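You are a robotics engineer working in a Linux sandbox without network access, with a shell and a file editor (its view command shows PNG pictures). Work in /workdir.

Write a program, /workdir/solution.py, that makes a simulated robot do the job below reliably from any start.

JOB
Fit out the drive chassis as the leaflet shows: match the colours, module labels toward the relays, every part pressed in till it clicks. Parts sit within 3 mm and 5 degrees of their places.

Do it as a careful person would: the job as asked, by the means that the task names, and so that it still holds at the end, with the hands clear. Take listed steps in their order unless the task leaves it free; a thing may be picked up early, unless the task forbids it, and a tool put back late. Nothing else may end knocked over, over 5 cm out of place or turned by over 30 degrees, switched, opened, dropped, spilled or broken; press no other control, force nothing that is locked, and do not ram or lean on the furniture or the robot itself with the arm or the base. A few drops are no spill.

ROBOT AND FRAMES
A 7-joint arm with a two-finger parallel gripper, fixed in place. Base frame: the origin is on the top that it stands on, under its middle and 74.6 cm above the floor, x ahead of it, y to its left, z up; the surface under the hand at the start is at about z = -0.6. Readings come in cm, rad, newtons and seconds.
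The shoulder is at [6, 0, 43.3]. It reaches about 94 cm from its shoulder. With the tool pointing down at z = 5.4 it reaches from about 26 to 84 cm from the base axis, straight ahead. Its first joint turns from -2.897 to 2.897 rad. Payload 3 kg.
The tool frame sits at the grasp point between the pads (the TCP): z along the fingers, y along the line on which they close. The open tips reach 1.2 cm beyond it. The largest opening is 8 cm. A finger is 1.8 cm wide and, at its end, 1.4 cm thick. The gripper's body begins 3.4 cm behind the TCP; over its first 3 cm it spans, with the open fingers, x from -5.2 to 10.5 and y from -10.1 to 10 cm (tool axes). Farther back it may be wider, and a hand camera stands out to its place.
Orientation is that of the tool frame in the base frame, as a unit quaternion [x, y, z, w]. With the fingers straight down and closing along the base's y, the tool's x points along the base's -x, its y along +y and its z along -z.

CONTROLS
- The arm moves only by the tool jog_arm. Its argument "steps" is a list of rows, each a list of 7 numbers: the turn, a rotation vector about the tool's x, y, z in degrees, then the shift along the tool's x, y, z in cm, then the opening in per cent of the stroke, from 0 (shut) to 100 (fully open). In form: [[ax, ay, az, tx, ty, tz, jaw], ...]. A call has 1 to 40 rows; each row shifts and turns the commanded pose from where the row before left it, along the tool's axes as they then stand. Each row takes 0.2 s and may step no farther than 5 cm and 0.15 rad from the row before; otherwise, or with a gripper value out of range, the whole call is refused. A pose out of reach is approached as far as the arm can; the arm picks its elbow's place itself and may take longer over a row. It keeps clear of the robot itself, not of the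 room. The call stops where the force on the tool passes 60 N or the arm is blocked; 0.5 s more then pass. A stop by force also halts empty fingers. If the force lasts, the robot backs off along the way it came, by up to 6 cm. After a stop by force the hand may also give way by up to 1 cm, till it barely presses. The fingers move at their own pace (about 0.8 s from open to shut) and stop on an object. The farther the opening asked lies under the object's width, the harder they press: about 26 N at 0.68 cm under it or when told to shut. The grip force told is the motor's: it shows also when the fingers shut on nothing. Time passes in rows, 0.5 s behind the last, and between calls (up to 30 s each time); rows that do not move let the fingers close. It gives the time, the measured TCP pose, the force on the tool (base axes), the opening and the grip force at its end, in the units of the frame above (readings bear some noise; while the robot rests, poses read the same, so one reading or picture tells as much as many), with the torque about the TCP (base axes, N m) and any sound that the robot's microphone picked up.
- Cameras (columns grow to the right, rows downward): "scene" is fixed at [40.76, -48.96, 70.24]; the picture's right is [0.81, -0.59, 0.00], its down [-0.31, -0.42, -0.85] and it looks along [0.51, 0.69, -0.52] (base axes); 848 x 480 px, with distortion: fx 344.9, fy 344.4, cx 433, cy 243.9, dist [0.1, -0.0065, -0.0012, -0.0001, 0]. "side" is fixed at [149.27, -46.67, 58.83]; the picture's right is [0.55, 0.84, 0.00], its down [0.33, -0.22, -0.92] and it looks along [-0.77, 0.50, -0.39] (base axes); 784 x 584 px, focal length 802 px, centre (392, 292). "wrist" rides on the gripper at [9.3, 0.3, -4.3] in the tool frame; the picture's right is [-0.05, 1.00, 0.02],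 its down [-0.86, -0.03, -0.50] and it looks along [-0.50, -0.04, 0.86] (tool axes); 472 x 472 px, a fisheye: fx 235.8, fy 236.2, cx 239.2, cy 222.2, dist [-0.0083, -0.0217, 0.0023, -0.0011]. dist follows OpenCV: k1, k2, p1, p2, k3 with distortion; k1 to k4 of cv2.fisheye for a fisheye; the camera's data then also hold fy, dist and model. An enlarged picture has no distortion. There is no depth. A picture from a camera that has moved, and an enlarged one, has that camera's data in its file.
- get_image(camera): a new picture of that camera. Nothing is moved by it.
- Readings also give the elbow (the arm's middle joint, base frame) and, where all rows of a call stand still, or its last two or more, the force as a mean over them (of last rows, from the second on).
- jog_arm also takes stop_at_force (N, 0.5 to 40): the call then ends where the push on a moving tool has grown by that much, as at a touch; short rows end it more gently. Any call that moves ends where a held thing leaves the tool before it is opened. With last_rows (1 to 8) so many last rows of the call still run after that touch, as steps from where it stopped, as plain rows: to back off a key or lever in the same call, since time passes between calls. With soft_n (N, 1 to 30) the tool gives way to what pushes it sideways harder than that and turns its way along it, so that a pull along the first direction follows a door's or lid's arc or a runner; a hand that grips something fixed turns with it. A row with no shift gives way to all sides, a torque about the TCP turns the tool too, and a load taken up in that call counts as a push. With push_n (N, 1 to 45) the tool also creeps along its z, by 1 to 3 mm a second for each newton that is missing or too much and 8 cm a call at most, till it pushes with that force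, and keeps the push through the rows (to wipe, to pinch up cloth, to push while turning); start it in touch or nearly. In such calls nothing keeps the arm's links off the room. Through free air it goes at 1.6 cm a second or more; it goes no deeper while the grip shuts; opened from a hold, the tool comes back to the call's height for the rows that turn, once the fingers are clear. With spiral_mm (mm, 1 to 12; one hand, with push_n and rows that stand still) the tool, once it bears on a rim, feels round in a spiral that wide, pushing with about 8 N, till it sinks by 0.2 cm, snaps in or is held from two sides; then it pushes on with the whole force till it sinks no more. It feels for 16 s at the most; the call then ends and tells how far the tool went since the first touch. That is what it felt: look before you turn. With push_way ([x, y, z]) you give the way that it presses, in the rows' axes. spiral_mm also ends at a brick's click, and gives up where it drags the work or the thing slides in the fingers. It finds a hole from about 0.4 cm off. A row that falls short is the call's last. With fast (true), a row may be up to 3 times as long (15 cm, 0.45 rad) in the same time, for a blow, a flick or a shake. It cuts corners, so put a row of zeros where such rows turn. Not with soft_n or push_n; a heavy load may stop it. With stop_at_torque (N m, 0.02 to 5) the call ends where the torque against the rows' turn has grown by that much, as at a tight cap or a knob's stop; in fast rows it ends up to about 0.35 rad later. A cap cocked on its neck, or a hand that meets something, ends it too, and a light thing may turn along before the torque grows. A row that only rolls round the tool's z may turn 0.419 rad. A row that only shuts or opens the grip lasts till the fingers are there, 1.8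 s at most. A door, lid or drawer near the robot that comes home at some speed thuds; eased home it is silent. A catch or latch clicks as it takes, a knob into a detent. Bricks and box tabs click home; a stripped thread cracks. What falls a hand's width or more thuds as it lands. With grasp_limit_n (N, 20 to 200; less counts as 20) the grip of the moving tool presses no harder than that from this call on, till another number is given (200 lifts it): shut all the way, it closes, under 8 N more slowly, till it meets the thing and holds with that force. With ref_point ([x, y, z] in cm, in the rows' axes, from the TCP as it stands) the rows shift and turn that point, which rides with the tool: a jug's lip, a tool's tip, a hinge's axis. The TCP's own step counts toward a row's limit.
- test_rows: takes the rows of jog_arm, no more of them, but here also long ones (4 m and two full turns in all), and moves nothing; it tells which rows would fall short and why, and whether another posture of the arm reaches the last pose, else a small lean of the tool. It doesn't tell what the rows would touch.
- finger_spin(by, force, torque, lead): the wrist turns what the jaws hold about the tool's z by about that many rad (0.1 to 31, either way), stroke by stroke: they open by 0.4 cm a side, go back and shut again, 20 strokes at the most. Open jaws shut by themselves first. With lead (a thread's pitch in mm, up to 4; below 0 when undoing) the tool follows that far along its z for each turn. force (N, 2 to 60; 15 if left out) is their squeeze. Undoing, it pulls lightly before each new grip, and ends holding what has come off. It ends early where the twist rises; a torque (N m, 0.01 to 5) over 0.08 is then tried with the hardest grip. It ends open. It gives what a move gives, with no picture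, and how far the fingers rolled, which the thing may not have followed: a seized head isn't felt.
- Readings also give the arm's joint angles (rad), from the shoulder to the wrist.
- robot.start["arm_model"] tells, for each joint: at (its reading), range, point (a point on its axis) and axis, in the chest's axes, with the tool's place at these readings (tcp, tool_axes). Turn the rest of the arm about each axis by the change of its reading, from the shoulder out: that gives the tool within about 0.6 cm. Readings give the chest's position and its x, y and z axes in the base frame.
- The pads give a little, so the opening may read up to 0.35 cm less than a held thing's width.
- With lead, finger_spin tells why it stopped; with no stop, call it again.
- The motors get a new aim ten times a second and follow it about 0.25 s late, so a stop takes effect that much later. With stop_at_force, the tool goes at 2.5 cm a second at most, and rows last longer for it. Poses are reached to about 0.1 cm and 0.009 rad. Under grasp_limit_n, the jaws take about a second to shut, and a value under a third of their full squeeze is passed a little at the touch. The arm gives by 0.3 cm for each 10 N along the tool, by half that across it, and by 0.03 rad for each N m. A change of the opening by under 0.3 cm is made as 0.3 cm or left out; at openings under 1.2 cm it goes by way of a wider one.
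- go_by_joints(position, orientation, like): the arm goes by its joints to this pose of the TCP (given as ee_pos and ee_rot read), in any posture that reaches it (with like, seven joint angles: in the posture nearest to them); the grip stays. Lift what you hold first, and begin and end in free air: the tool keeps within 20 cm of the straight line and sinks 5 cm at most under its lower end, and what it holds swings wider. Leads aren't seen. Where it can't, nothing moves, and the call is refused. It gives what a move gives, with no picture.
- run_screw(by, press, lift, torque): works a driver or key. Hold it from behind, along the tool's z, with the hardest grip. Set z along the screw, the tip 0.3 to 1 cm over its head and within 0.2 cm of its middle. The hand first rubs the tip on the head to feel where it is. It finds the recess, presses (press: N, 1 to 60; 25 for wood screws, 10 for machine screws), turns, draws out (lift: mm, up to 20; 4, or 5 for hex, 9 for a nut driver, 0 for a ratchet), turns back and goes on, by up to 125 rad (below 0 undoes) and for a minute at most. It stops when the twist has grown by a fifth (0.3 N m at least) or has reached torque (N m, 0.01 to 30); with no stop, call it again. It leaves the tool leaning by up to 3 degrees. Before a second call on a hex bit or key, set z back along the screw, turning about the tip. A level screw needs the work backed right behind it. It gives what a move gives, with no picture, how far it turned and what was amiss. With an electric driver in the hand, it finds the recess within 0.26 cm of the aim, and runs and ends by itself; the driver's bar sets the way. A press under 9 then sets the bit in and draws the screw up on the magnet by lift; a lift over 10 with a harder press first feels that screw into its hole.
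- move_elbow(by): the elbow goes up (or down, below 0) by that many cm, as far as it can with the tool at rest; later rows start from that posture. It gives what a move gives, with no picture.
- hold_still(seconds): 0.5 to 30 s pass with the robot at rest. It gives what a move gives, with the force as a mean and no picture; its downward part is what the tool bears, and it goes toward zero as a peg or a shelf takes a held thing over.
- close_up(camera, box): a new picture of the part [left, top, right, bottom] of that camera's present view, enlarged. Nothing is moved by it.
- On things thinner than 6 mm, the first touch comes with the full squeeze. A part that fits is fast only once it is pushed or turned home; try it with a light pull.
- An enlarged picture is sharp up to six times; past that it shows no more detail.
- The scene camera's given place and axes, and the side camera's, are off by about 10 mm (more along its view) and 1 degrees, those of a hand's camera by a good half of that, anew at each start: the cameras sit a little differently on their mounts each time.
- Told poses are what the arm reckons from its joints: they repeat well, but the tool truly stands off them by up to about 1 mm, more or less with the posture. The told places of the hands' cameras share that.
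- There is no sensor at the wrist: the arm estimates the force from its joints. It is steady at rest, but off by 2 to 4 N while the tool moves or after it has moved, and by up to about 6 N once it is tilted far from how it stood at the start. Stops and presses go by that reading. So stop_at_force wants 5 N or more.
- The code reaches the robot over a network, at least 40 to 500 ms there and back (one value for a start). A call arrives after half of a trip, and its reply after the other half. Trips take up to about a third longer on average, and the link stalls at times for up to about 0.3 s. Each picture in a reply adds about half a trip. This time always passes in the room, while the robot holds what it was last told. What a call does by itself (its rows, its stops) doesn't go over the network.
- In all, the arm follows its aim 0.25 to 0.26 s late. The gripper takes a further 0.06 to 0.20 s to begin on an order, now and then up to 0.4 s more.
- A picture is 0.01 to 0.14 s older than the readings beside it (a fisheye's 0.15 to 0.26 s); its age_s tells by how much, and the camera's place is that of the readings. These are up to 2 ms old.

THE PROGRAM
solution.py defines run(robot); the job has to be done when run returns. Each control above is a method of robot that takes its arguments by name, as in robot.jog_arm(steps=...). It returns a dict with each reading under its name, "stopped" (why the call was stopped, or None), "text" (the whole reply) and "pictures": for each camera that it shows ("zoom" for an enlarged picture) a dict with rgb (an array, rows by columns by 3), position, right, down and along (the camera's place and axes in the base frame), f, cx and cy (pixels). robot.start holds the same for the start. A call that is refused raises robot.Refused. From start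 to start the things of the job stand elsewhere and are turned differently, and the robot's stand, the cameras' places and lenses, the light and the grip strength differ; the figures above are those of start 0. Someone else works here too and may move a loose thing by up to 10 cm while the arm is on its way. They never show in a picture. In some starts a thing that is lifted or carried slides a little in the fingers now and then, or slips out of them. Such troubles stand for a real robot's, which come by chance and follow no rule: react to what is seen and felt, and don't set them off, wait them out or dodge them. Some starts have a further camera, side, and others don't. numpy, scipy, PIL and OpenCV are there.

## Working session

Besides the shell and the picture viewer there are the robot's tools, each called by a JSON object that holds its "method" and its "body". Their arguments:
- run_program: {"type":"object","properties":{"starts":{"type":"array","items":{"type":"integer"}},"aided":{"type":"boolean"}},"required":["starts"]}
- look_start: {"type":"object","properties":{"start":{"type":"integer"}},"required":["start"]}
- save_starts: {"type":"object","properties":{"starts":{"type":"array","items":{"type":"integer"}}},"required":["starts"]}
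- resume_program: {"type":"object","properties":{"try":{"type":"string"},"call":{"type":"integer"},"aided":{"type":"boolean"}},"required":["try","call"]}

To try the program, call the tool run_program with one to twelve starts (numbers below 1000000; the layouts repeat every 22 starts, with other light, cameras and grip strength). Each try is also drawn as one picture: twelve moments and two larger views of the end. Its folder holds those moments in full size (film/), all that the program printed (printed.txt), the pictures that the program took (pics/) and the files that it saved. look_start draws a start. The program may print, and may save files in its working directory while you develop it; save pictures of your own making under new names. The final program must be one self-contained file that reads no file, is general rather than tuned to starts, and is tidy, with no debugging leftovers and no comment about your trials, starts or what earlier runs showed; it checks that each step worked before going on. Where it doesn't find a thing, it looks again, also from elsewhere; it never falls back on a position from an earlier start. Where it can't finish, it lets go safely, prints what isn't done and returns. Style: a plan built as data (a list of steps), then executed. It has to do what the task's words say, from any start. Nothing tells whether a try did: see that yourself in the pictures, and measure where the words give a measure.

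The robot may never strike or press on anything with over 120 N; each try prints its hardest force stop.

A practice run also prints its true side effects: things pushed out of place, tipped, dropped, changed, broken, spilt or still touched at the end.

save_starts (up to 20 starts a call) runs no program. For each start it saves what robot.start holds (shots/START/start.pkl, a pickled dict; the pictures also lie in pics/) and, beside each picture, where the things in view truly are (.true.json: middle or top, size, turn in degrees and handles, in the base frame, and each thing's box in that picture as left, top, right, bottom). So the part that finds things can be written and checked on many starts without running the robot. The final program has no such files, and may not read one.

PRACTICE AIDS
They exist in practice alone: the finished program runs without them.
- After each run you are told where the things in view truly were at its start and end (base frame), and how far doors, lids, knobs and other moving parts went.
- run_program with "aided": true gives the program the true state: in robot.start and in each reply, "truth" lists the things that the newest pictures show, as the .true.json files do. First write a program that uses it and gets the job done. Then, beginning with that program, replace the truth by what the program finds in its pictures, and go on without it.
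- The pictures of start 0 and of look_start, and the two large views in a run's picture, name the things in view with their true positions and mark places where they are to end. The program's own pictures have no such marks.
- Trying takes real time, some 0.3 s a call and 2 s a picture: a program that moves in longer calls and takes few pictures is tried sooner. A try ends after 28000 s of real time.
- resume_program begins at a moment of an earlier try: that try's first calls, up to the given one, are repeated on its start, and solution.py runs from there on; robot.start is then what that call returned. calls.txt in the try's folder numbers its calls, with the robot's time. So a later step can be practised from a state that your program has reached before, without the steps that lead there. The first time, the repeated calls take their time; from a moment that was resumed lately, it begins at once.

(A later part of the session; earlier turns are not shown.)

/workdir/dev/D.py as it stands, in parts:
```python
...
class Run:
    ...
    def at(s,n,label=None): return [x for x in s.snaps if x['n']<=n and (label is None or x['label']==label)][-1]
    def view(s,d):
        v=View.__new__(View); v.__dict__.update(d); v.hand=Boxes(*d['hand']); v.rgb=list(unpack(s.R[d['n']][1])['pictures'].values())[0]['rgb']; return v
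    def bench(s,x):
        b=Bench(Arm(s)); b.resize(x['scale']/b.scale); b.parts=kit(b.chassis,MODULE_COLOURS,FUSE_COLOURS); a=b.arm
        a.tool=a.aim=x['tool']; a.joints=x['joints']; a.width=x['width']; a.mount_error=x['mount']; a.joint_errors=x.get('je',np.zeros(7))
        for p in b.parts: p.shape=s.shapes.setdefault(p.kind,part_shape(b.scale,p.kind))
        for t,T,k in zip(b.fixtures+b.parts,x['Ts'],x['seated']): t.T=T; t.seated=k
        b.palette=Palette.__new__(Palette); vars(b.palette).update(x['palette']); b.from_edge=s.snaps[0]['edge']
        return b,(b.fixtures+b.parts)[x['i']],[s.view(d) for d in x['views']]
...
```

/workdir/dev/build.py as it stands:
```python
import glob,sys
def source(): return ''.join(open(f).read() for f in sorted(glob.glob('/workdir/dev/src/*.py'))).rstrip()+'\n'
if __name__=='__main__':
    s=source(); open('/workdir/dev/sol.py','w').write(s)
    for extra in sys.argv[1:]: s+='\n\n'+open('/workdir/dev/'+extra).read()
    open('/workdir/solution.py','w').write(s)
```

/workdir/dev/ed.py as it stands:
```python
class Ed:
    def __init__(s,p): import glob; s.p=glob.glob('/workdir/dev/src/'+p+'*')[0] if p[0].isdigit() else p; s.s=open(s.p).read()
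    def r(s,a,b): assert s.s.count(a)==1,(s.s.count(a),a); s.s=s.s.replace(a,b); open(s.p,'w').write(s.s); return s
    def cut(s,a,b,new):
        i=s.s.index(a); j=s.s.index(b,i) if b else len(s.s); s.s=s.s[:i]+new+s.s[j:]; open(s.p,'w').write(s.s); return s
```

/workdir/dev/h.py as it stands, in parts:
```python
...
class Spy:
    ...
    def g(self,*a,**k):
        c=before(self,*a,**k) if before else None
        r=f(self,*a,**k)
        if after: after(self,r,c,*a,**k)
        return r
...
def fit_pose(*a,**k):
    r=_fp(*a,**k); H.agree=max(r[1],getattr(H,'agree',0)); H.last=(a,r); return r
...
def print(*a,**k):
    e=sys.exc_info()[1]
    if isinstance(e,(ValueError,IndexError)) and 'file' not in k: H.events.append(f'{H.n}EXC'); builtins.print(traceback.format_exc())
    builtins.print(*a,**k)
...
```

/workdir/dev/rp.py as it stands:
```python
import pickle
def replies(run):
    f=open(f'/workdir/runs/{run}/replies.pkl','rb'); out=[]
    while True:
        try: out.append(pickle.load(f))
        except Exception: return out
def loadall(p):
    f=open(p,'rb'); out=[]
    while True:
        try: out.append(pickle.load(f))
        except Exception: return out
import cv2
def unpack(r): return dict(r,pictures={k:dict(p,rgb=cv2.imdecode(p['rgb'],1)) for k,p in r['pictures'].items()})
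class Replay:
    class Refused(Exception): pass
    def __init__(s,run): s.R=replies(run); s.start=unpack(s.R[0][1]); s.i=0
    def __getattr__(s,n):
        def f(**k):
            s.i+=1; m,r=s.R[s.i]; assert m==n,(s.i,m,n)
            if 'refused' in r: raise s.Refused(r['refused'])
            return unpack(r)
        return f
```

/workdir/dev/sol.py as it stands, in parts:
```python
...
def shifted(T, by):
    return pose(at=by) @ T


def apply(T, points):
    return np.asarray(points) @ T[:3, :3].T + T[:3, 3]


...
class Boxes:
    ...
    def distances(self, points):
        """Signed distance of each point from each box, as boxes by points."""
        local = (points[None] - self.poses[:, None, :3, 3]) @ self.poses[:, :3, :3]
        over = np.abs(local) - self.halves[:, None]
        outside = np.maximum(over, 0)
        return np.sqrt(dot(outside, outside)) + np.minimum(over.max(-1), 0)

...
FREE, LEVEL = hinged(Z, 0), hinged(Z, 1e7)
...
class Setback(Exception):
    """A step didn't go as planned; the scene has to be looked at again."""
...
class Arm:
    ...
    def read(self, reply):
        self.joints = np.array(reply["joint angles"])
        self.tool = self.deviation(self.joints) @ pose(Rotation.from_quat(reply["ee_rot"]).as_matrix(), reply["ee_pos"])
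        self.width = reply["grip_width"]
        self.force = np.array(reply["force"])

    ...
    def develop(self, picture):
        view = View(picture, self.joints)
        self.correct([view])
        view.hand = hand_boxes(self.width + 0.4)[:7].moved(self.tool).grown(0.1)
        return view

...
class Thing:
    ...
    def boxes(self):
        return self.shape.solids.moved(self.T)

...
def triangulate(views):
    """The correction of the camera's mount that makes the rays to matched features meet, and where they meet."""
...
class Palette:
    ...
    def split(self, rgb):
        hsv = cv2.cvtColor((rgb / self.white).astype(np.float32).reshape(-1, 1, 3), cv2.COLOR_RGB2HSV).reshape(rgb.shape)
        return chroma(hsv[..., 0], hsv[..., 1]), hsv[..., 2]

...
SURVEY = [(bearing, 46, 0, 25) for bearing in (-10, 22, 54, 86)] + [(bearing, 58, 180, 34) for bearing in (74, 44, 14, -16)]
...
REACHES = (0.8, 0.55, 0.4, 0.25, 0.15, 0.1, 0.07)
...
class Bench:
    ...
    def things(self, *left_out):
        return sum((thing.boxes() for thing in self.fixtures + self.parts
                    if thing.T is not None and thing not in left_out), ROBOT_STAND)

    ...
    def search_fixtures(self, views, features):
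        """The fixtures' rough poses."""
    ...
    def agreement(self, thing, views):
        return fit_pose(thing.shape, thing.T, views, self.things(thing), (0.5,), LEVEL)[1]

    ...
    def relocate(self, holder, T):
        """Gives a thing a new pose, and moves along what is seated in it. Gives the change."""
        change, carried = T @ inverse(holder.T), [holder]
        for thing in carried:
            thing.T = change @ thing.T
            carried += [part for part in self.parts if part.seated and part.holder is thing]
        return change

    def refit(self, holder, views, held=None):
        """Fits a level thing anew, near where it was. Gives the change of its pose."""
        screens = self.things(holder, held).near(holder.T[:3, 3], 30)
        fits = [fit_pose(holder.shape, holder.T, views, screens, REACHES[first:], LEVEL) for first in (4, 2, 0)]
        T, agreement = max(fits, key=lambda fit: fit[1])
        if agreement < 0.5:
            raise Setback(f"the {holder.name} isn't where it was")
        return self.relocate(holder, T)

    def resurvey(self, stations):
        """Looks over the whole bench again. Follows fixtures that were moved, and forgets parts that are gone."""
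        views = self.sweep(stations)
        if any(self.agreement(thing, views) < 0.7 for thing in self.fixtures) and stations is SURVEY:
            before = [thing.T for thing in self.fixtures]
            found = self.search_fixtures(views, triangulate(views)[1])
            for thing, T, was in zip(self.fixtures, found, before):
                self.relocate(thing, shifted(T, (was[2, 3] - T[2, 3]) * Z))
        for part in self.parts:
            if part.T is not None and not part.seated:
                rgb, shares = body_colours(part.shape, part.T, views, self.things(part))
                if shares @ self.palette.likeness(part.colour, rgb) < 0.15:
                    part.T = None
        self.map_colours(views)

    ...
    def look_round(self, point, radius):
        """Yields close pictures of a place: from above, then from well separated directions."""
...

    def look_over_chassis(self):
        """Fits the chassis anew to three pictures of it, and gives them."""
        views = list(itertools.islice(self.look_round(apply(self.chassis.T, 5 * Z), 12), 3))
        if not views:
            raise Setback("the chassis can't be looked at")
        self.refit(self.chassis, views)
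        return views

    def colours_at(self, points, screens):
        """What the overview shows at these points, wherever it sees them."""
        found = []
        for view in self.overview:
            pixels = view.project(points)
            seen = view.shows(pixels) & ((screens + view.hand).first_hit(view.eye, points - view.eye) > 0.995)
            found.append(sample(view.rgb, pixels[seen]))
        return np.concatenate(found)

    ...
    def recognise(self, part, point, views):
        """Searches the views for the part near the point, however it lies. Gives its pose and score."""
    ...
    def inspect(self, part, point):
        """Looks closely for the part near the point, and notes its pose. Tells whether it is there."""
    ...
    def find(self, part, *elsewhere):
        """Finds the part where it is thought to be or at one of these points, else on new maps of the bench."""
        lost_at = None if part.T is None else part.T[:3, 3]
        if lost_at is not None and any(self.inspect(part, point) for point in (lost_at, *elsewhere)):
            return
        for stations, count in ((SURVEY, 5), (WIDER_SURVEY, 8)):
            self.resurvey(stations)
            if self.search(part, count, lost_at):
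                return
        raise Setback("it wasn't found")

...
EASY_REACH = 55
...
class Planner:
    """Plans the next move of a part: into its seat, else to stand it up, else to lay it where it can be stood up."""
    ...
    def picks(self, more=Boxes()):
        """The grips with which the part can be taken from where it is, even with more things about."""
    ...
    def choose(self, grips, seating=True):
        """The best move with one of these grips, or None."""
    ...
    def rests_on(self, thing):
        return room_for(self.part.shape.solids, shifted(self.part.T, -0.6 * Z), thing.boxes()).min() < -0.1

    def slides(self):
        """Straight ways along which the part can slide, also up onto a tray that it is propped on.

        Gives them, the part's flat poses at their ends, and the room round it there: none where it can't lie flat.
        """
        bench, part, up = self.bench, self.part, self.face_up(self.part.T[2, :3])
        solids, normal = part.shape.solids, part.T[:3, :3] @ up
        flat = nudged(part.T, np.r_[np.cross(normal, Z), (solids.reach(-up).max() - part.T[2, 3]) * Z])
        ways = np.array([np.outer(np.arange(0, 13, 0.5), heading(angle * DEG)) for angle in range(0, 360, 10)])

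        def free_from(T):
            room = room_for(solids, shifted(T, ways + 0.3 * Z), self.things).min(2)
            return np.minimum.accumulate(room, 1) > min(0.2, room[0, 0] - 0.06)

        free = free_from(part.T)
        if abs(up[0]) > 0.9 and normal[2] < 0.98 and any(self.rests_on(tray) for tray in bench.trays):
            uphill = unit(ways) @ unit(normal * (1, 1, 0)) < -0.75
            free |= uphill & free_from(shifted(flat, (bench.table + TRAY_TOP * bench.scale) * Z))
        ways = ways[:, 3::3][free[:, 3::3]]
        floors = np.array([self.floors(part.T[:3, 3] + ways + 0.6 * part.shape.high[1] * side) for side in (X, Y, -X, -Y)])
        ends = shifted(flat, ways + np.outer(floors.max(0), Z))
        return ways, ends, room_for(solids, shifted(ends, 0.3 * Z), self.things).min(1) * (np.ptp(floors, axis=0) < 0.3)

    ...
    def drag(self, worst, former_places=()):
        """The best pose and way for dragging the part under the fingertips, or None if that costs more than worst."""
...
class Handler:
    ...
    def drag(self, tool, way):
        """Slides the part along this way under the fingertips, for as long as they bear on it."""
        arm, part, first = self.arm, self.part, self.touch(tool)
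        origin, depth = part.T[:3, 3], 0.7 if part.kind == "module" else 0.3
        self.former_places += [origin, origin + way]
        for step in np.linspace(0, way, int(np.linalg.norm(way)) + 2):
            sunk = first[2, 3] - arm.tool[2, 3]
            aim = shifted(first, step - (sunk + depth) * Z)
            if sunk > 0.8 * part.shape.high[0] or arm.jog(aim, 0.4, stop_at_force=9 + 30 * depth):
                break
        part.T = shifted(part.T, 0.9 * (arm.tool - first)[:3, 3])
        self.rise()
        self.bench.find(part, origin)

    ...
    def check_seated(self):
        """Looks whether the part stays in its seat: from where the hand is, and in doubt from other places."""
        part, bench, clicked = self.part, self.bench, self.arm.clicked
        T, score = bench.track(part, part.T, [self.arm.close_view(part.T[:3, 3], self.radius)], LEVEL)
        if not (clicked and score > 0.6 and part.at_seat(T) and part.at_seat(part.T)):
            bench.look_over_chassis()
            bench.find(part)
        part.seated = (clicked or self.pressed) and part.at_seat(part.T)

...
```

```bash
cd /workdir/dev && cat ../runs/02[02]_start*/log.txt | grep "  refit" | awk '{n=$3; v=($4 ~ /^[0-9]/)?$4:$5; print n, v}' | python3 -c "
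import sys,numpy as np,collections
d=collections.defaultdict(list)
for l in sys.stdin:
    a,b=l.split(); d[a].append(float(b))
for k,v in d.items(): print(k,len(v),np.percentile(v,[0,2,10,50,90]))
"; cat src/50_fixtures.py | sed -n 95,174p; sed -n 45,126p src/20_shapes.py
```

```text
chassis 392 [0.62 0.75 0.78 0.86 0.93]
white 34 [0.87   0.8766 0.883  0.94   0.96  ]
orange 37 [0.93   0.9444 0.96   0.98   0.99  ]
yellow 44 [0.92   0.9372 0.96   0.98   0.98  ]
teal 37 [0.94 0.94 0.95 0.98 0.99]
plug 58 [0.9    0.9328 0.957  0.98   0.99  ]
    """A colour image's edges as complex numbers of twice their angle and of a length under one."""
    doubled = ((np.gradient(image, axis=0) - 1j * np.gradient(image, axis=1)) ** 2).sum(2)
    return doubled / (np.abs(doubled) + 150)


def edge_map(views, height, screens):
    """The edges at this height, as far as the views agree on them."""
    total, weights = 0, 0.3
    for view in views:
        blur = max(0.4 * CELL * view.focal[0] / (view.eye[2] - height), 0.5)
        laid, weight = from_above(view, cv2.GaussianBlur(view.rgb.astype(np.float32), (0, 0), blur), height, screens)
        weight = cv2.erode(weight, np.ones((3, 3)))
        total, weights = total + weight * doubled_edges(laid), weights + weight
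    return total / weights


def peaks(response, count, apart):
    """Rows and columns of the highest local maxima of a map."""
    rows, columns = np.nonzero(response >= cv2.dilate(response, np.ones((2 * int(apart / CELL) + 1,) * 2)))
    best = np.argsort(-response[rows, columns])[:count]
    return list(zip(rows[best], columns[best]))


def locate(shape, views, screens, table=-0.5):
    """Searches the bench, away from the screens, for a shape that stands level. Gives its likeliest rough poses."""
    lines = shape.lines[np.abs(shape.lines[:, 5]) < 0.1]
    layers = np.round(lines[:, 2] / 2)
    rows, columns = np.meshgrid(*map(np.fft.fftfreq, MAP_CELLS.shape[:2]), indexing="ij")
    smoothing = np.exp(-15 * (rows ** 2 + columns ** 2))
    spectra = {layer: smoothing * np.fft.fft2(edge_map(views, table + lines[layers == layer, 2].mean(), screens))
               for layer in np.unique(layers)}
    best, best_yaw = np.zeros((2,) + smoothing.shape)
    for yaw in np.arange(0, 360, 3) * DEG:
        cells = np.round(lines[:, :3] @ turn(Z * yaw).T / CELL).astype(int)
        doubled = ((lines[:, 3] + 1j * lines[:, 4]) * np.exp(1j * yaw)) ** 2
        product = 0
        for layer, spectrum in spectra.items():
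            template, chosen = np.zeros_like(spectrum), layers == layer
            np.add.at(template, (cells[chosen, 1], cells[chosen, 0]), doubled[chosen])
            product = product + spectrum * np.fft.fft2(template).conj()
        response = np.fft.ifft2(product).real
        best_yaw[response > best], best = yaw, np.maximum(best, response)
    best[screens.distances(np.insert(MAP_CELLS, 2, table, 2).reshape(-1, 3)).min(0).reshape(best.shape) < 6] *= 0.1
    return [pose(turn(Z * (best_yaw[cell] + flip)), (*MAP_CELLS[cell], table))
            for cell in peaks(best, 3, 3) for flip in (0, np.pi)]


def adjust(fixtures, views, arm, reach):
    """Fits the fixtures' places, the table's height, the kit's size, the camera's mount and the joints' zeros together.

    Moves the fixtures and calibrates the arm. Gives the factor on the kit's size.
    """
    stiffness = np.r_[[3e3] * 3, [1.0] * 3, 1.0, 1.0, [1.0] * 3 * len(fixtures), [4e4] * 5]
    drift = np.r_[np.zeros(len(stiffness) - 5), arm.joint_errors[1:6]]
    blocks = []
    for (i, thing), view in itertools.product(enumerate(fixtures), views):
        screens = sum((other.boxes() for other in fixtures if other is not thing), ROBOT_STAND)
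        match = match_edges(thing.shape, thing.T, view, screens, reach)
        arms, n, axes = match.points @ thing.T[:3, :3].T, match.planes, view.camera[:3, :3]
        J = np.zeros((len(n), len(stiffness)))
        J[:, :8] = np.c_[np.cross(n, arms + thing.T[:3, 3] - view.eye) @ axes, -n @ axes,
                         dot(arms, n) * (thing.kind != "leaflet"), n[:, 2]]
        J[:, 8 + 3 * i:11 + 3 * i] = np.c_[np.cross(arms, n)[:, 2], n[:, :2]]
        _, (pivots,), (hinges,) = arm.model.forward(view.joints[None])
        J[:, -5:] = dot(np.cross(arms[:, None] + thing.T[:3, 3] - pivots, hinges), n[:, None])[:, 1:6]
        sharpness = min(1.0, view.resolution(thing.T[:3, 3]) / 18) ** 2 * (0.05 if thing.kind == "leaflet" else 1)
        blocks.append((J, match.misfit(thing.T), match.weight * match.strength * sharpness))
    J, misfit, trust = map(np.concatenate, zip(*blocks))
    step = np.zeros(len(stiffness))
    for _ in range(4):
        weighted = J.T * trust * robust(misfit + J @ step, 0.7 * reach)
        step = -np.linalg.solve(weighted @ J + np.diag(stiffness), weighted @ misfit + stiffness * drift)
    for thing, (yaw, x, y) in zip(fixtures, step[8:-5].reshape(-1, 3)):
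        thing.T = nudged(thing.T, np.array([0, 0, yaw, x, y, step[7]]))
    arm.mount_error = arm.mount_error @ nudged(np.eye(4), step[:6])
    arm.joint_errors[1:6] += step[-5:]
    arm.correct(views)
    return 1 + step[6]


    return shape.done()


def tray_shape(scale, name):
    shape = Shape(scale, 0.4)
    shape.box(20, 26, (0, TRAY_TOP), joined=[-Z])
    for x, y, width, length in TRAY_SLOTS[name]:
        shape.patch(span(x, width), span(y, length), level(TRAY_TOP))
    return shape.done()


def leaflet_shape():
    shape = Shape(1.0, 1.0)
    corners = apply(LEAFLET_FACE, [(-21, 0, 0), (21, 0, 0), (21, 30, 0), (-21, 30, 0)])
    for a, b in zip(corners, np.roll(corners, 1, 0)):
        shape.line(a, b, LEAFLET_FACE[:3, 2], LEAFLET_FACE[:3, 2])
    shape.solids = Boxes(LEAFLET_FACE @ pose(at=(0, 15, -0.3)), (21, 15.3, 0.3))
    shape.solid(42, (0, 19.3), (0, 0.4))
    for height in (5, 10, 15, 20):
        shape.solid(30, (0.6 * height, 19.3), (0, height))
    return shape.done()


def part_shape(scale, kind):
    """Parts stand with z up, their thin side along x and a module's label toward -y."""
    shape = Shape(scale, 0.3 if kind == "module" else 0.15)

    def foot(width, y, low, high, paint):
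        shape.box(width, y, (low + 0.18, high), paint, joined=[Z])
        shape.box(width - 0.2, (y[0] + 0.1, y[1] - 0.1), (low, low + 0.18), paint, joined=[Z])

    if kind == "module":
        shape.box(2.6, 6.4, (-2.2, 2.2), "body", 0.13, joined=[Z])
        shape.box(2.6, (-3.2, -0.6), (2.2, 3.1), "body", 0.13, joined=[-Z, Y])
        shape.box(2.6, (-0.6, 3.2), (2.2, 3.1), "body", joined=[-Z, -Y])
        foot(1.0, span(MODULE_FOOT_Y, 3.6), -3.1, -2.2, "metal")
        shape.patch(1.26, span(1.3, 2.66), level(3.1), paint="mixed")
        shape.patch(2.1, (-2.7, -1.3), level(3.1), paint="mixed")
        shape.patch(2.1, level(-3.2), (0.75, 2.13), -Y, "mixed")
        for side, vent in itertools.product((-1, 1), range(-3, 4)):
            shape.patch(level(side * 1.31), span(0.6 * vent - 0.09, 0.22), (-1.0, 1.2), side * X, "mixed")
    elif kind == "plug":
        shape.box(1.6, 3.2, (-0.55, 1.35), "body", 0.12)
        foot(1.0, (-1.2, 1.2), -1.35, -0.55, "black")
    elif kind == "relay":
        shape.box(2.1, 2.7, (-0.7, 2.08), "body", 0.13, joined=[-Z])
        shape.box(2.2, 2.8, (-1.3, -0.7), "black", 0.1)
        foot(1.4, (-1.0, 1.0), -2.1, -1.3, "metal")
        shape.patch(0.82, 0.82, level(2.11), paint="mixed")
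    elif kind == "fuse":
        shape.box(0.9, 2.9, (-0.6, 1.2), "body", 0.1, joined=[Z])
        shape.box(1.2, 3.0, (1.2, 1.6), "body", 0.1)
        foot(0.4, (-1.2, 1.2), -1.6, -0.6, "metal")
    else:
        for x, y, low in ((1.25, 1.25, -0.5), (1.25, 1.25, -1.6), (1.68, 0.6, -1.6), (0.6, 1.68, -1.6)):
            shape.solid(x, y, (low, 1.7))
        shape.ring(0, 0, 1.54, 0.84, Z, 3.08, "body")
        shape.ring(0, 0, -1.54, 0.84, -Z)
        shape.ring(0, 0, 1.7, 0.28)
        for end in (Z, -Z):
            shape.coat(scale * (1.6 * end + 0.45 * np.array([X, -X, Y, -Y])), end, "metal")
    return shape.done()


@cache
def hand_boxes(opening):
    """Three boxes for each finger, two for the body, then what stands out of it; in the tool frame."""
    hand, inner = Shape(1.0, 1.0), opening / 2
    for side in (-1, 1):
        hand.solid(1.8, (side * inner, side * (inner + 1.4)), (-0.7, 1.2))
        hand.solids += Boxes(pose(turn(X * side * 30 * DEG), (0, side * (inner + 1.55), -1.35)), (0.9, 0.35, 1.18))
        hand.solid(2.1, (side * (inner + 1.1), side * (inner + 2.6)), (-3.4, -2.1))
    hand.solid(4.2, 20.2, (-5.5, -3.4))
    hand.solid(5.8, 20.2, (-12.5, -5.5))
    hand.solid((-5.25, -2.9), 3.1, (-8.0, -4.4))
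    hand.solid(8.8, 8.8, (-27, -10.5))
    hand.solid((0, 9), (-9, 0), (-16, -11))
    camera = Boxes([pose(turn(Y * -34 * DEG), (9.25, 0, -6.4)), pose(turn(Y * -25 * DEG), (5.7, 0, -8.1))],
                   [(1.2, 1.25, 1.2), (3.3, 0.6, 0.6)])
    return hand.solids + camera
```

```bash
cd /workdir/dev && export OMP_NUM_THREADS=1 OPENBLAS_NUM_THREADS=1; cat > e3.py <<'E'
from ed import *
Ed('70').r('''        if agreement < 0.5:
            raise Setback(f"the {holder.name} isn't where it was")''','''        if agreement < (0.75 if holder in self.trays else 0.5):
            raise Setback(f"the {holder.name} isn't where it was")''').r('''        if any(self.agreement(thing, views) < 0.7 for thing in self.fixtures) and stations is SURVEY:
            before = [thing.T for thing in self.fixtures]
            found = self.search_fixtures(views, triangulate(views)[1])
            for thing, T, was in zip(self.fixtures, found, before):
                self.relocate(thing, shifted(T, (was[2, 3] - T[2, 3]) * Z))
''','''        if stations is SURVEY:
            self.follow_fixtures(views)
''').r('''    def resurvey(self, stations):''','''    def follow_fixtures(self, views):
        """Follows fixtures that views of the whole bench show at a new place."""
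        def slide(thing, T):
            self.relocate(thing, shifted(T, (thing.T - T)[2, 3] * Z))

        if any(self.agreement(thing, views) < 0.7 for thing in self.fixtures):
            for thing, T in zip(self.fixtures, self.search_fixtures(views, triangulate(views)[1])):
                slide(thing, T)
        for tray in self.trays:
            slide(tray, fit_pose(tray.shape, tray.T, views, self.things(tray), (1.2, *REACHES[:4]), LEVEL)[0])

    def resurvey(self, stations):''').cut('    def look_over_chassis','    def colours_at','''    def look_over(self, fixture):
        """Fits the chassis or a tray anew to three pictures of it, and gives them."""
        views = list(itertools.islice(self.look_round(apply(fixture.T, 5 * Z), 12), 3))
        if not views:
            raise Setback(f"the {fixture.name} can't be looked at")
        self.refit(fixture, views)
        return views

    def follow_trays(self, point):
        """Looks whether a tray beside this point was pushed."""
        try:
            for tray in self.trays:
                if tray.boxes().distances(point[None]).min() < 5:
                    self.look_over(tray)
        except Setback:
            self.resurvey(SURVEY)

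''').r('''        if lost_at is not None and any(self.inspect(part, point) for point in (lost_at, *elsewhere)):
            return
''','''        if lost_at is not None:
            self.follow_trays(lost_at)
            if any(self.inspect(part, point) for point in (lost_at, *elsewhere)):
                return
''')
Ed('85').r('bench.look_over_chassis()','bench.look_over(bench.chassis)').r('''        origin, depth = part.T[:3, 3], 0.7 if part.kind == "module" else 0.3
''','''        origin, reach = part.T[:3, 3], np.linalg.norm((first[:3, 3] - arm.model.shoulder)[:2])
        depth = np.interp(reach, (EASY_REACH, 78), (0.3, 0.7 if part.kind == "module" else 0.4))
''').r('''"""Slides the part along this way under the fingertips, for as long as they bear on it."""''','''"""Slides the part along this way for as long as the fingertips bear on it. Far out, the arm gives more."""''')
Ed('90').r('bench.look_over_chassis()','bench.look_over(bench.chassis)')
Ed('80').r('''        if abs(up[0]) > 0.9 and normal[2] < 0.98 and any(self.rests_on(tray) for tray in bench.trays):
''','''        on_smooth_side = abs(up[0]) > 0.9 and part.T[2, 2] > -0.1
        if on_smooth_side and normal[2] < 0.98 and any(self.rests_on(tray) for tray in bench.trays):
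''')
E
python3 e3.py && python3 build.py h.py && cat > t25.py <<'E'
from D import *
r=Run('022_start180'); b,p,_=r.bench(r.at(227)); a=b.arm; views=[]
for n in range(228,278):
    nm,rep=r.R[n]
    if 'ee_pos' in rep: a.read(rep)
    if rep.get('pictures') and a.tool[2,3]>35: views.append(a.develop(list(unpack(rep)['pictures'].values())[0]))
print(len(views),[b.agreement(t,views) for t in b.fixtures])
T0=[t.T for t in b.trays]
yaw=lambda T:np.degrees(np.arctan2(T[1,0],T[0,0]))
print([(t.T[:3,3],yaw(t.T)) for t in b.trays])
for d in (0,0.8,1.5,2.5):
    for t,T in zip(b.trays,T0): t.T=shifted(T,d*T[:3,0])
    ag=[round(b.agreement(t,views),2) for t in b.trays]
    b.follow_fixtures(views); print(d,ag,[(t.T[:3,3],round(yaw(t.T),1)) for t in b.trays])
x=r.at(281,'inspect'); vs=[r.view(d) for d in x['views']]; print(b.recognise(p,np.array([40,5,.5]),vs))
p.T=b.recognise(p,np.array([40,5,.5]),vs)[0]
b,p,_=r.bench([x for x in r.snaps if x['label']=='plan' and x['i']==7][0]); pl=Planner(b,p); g=pl.picks(); print(p.name,g.costs.min(),pl.drag(g.costs.min())); m=pl.choose(g); print(m.cost,m.grip,m.T)
E
python3 t25.py
```

```text
24 [np.float64(0.9786649924728149), np.float64(0.9050035116273321), np.float64(0.7946745503665751), np.float64(0.9815616860807886)]
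[(array([54.325, -4.281, -0.968]), np.float64(101.30114433180498)), (array([44.353, 45.733, -0.968]), np.float64(101.26725363323114))]
0 [np.float64(0.79), np.float64(0.98)] [(array([54.95 , -4.688, -0.968]), np.float64(101.6)), (array([44.366, 45.74 , -0.968]), np.float64(101.3))]
0.8 [np.float64(0.45), np.float64(0.5)] [(array([54.95 , -4.688, -0.968]), np.float64(101.6)), (array([44.366, 45.74 , -0.968]), np.float64(101.3))]
1.5 [np.float64(0.29), np.float64(0.42)] [(array([54.95 , -4.688, -0.968]), np.float64(101.6)), (array([44.366, 45.74 , -0.968]), np.float64(101.3))]
2.5 [np.float64(0.31), np.float64(0.33)] [(array([54.95 , -4.688, -0.968]), np.float64(101.6)), (array([44.366, 45.74 , -0.968]), np.float64(101.3))]
(array([[-0.112,  0.855, -0.506, 39.96 ],
       [ 0.189,  0.518,  0.834,  4.436],
       [ 0.976, -0.002, -0.219,  0.874],
       [ 0.   ,  0.   ,  0.   ,  1.   ]]), np.float64(0.9580361858689622))
teal module 5.96564260682899 None
16.857099581014452 Grips(tools=array([[ 0.   ,  0.   , -1.   ,  0.859],
       [ 1.   ,  0.   ,  0.   ,  0.794],
       [ 0.   , -1.   ,  0.   ,  0.   ],
       [ 0.   ,  0.   ,  0.   ,  1.   ]]), widths=np.float64(5.952577501028574), openings=np.float64(7.5525775010285745), areas=np.float64(1.44), costs=np.float64(5.96564260682899)) [[ 0.  -0.   1.  57. ]
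 [ 0.  -1.  -0.  -3.5]
 [ 1.   0.   0.   2.2]
 [ 0.   0.   0.   1. ]]
```

```bash
cd /workdir/dev && cp -r src src_023; python3 -c "import ast;ast.parse(open('/workdir/solution.py').read())"; tail -3 /workdir/solution.py
```

```text
        with contextlib.redirect_stdout(H.log): _run(Spy(robot))
    except Exception: L(traceback.format_exc()); print(traceback.format_exc()[-300:])
    print(H.n,round(time.time()-H.t0),''.join('+' if p.seated else '-' for p in H.bench.parts),' '.join(H.events)[:300])
```

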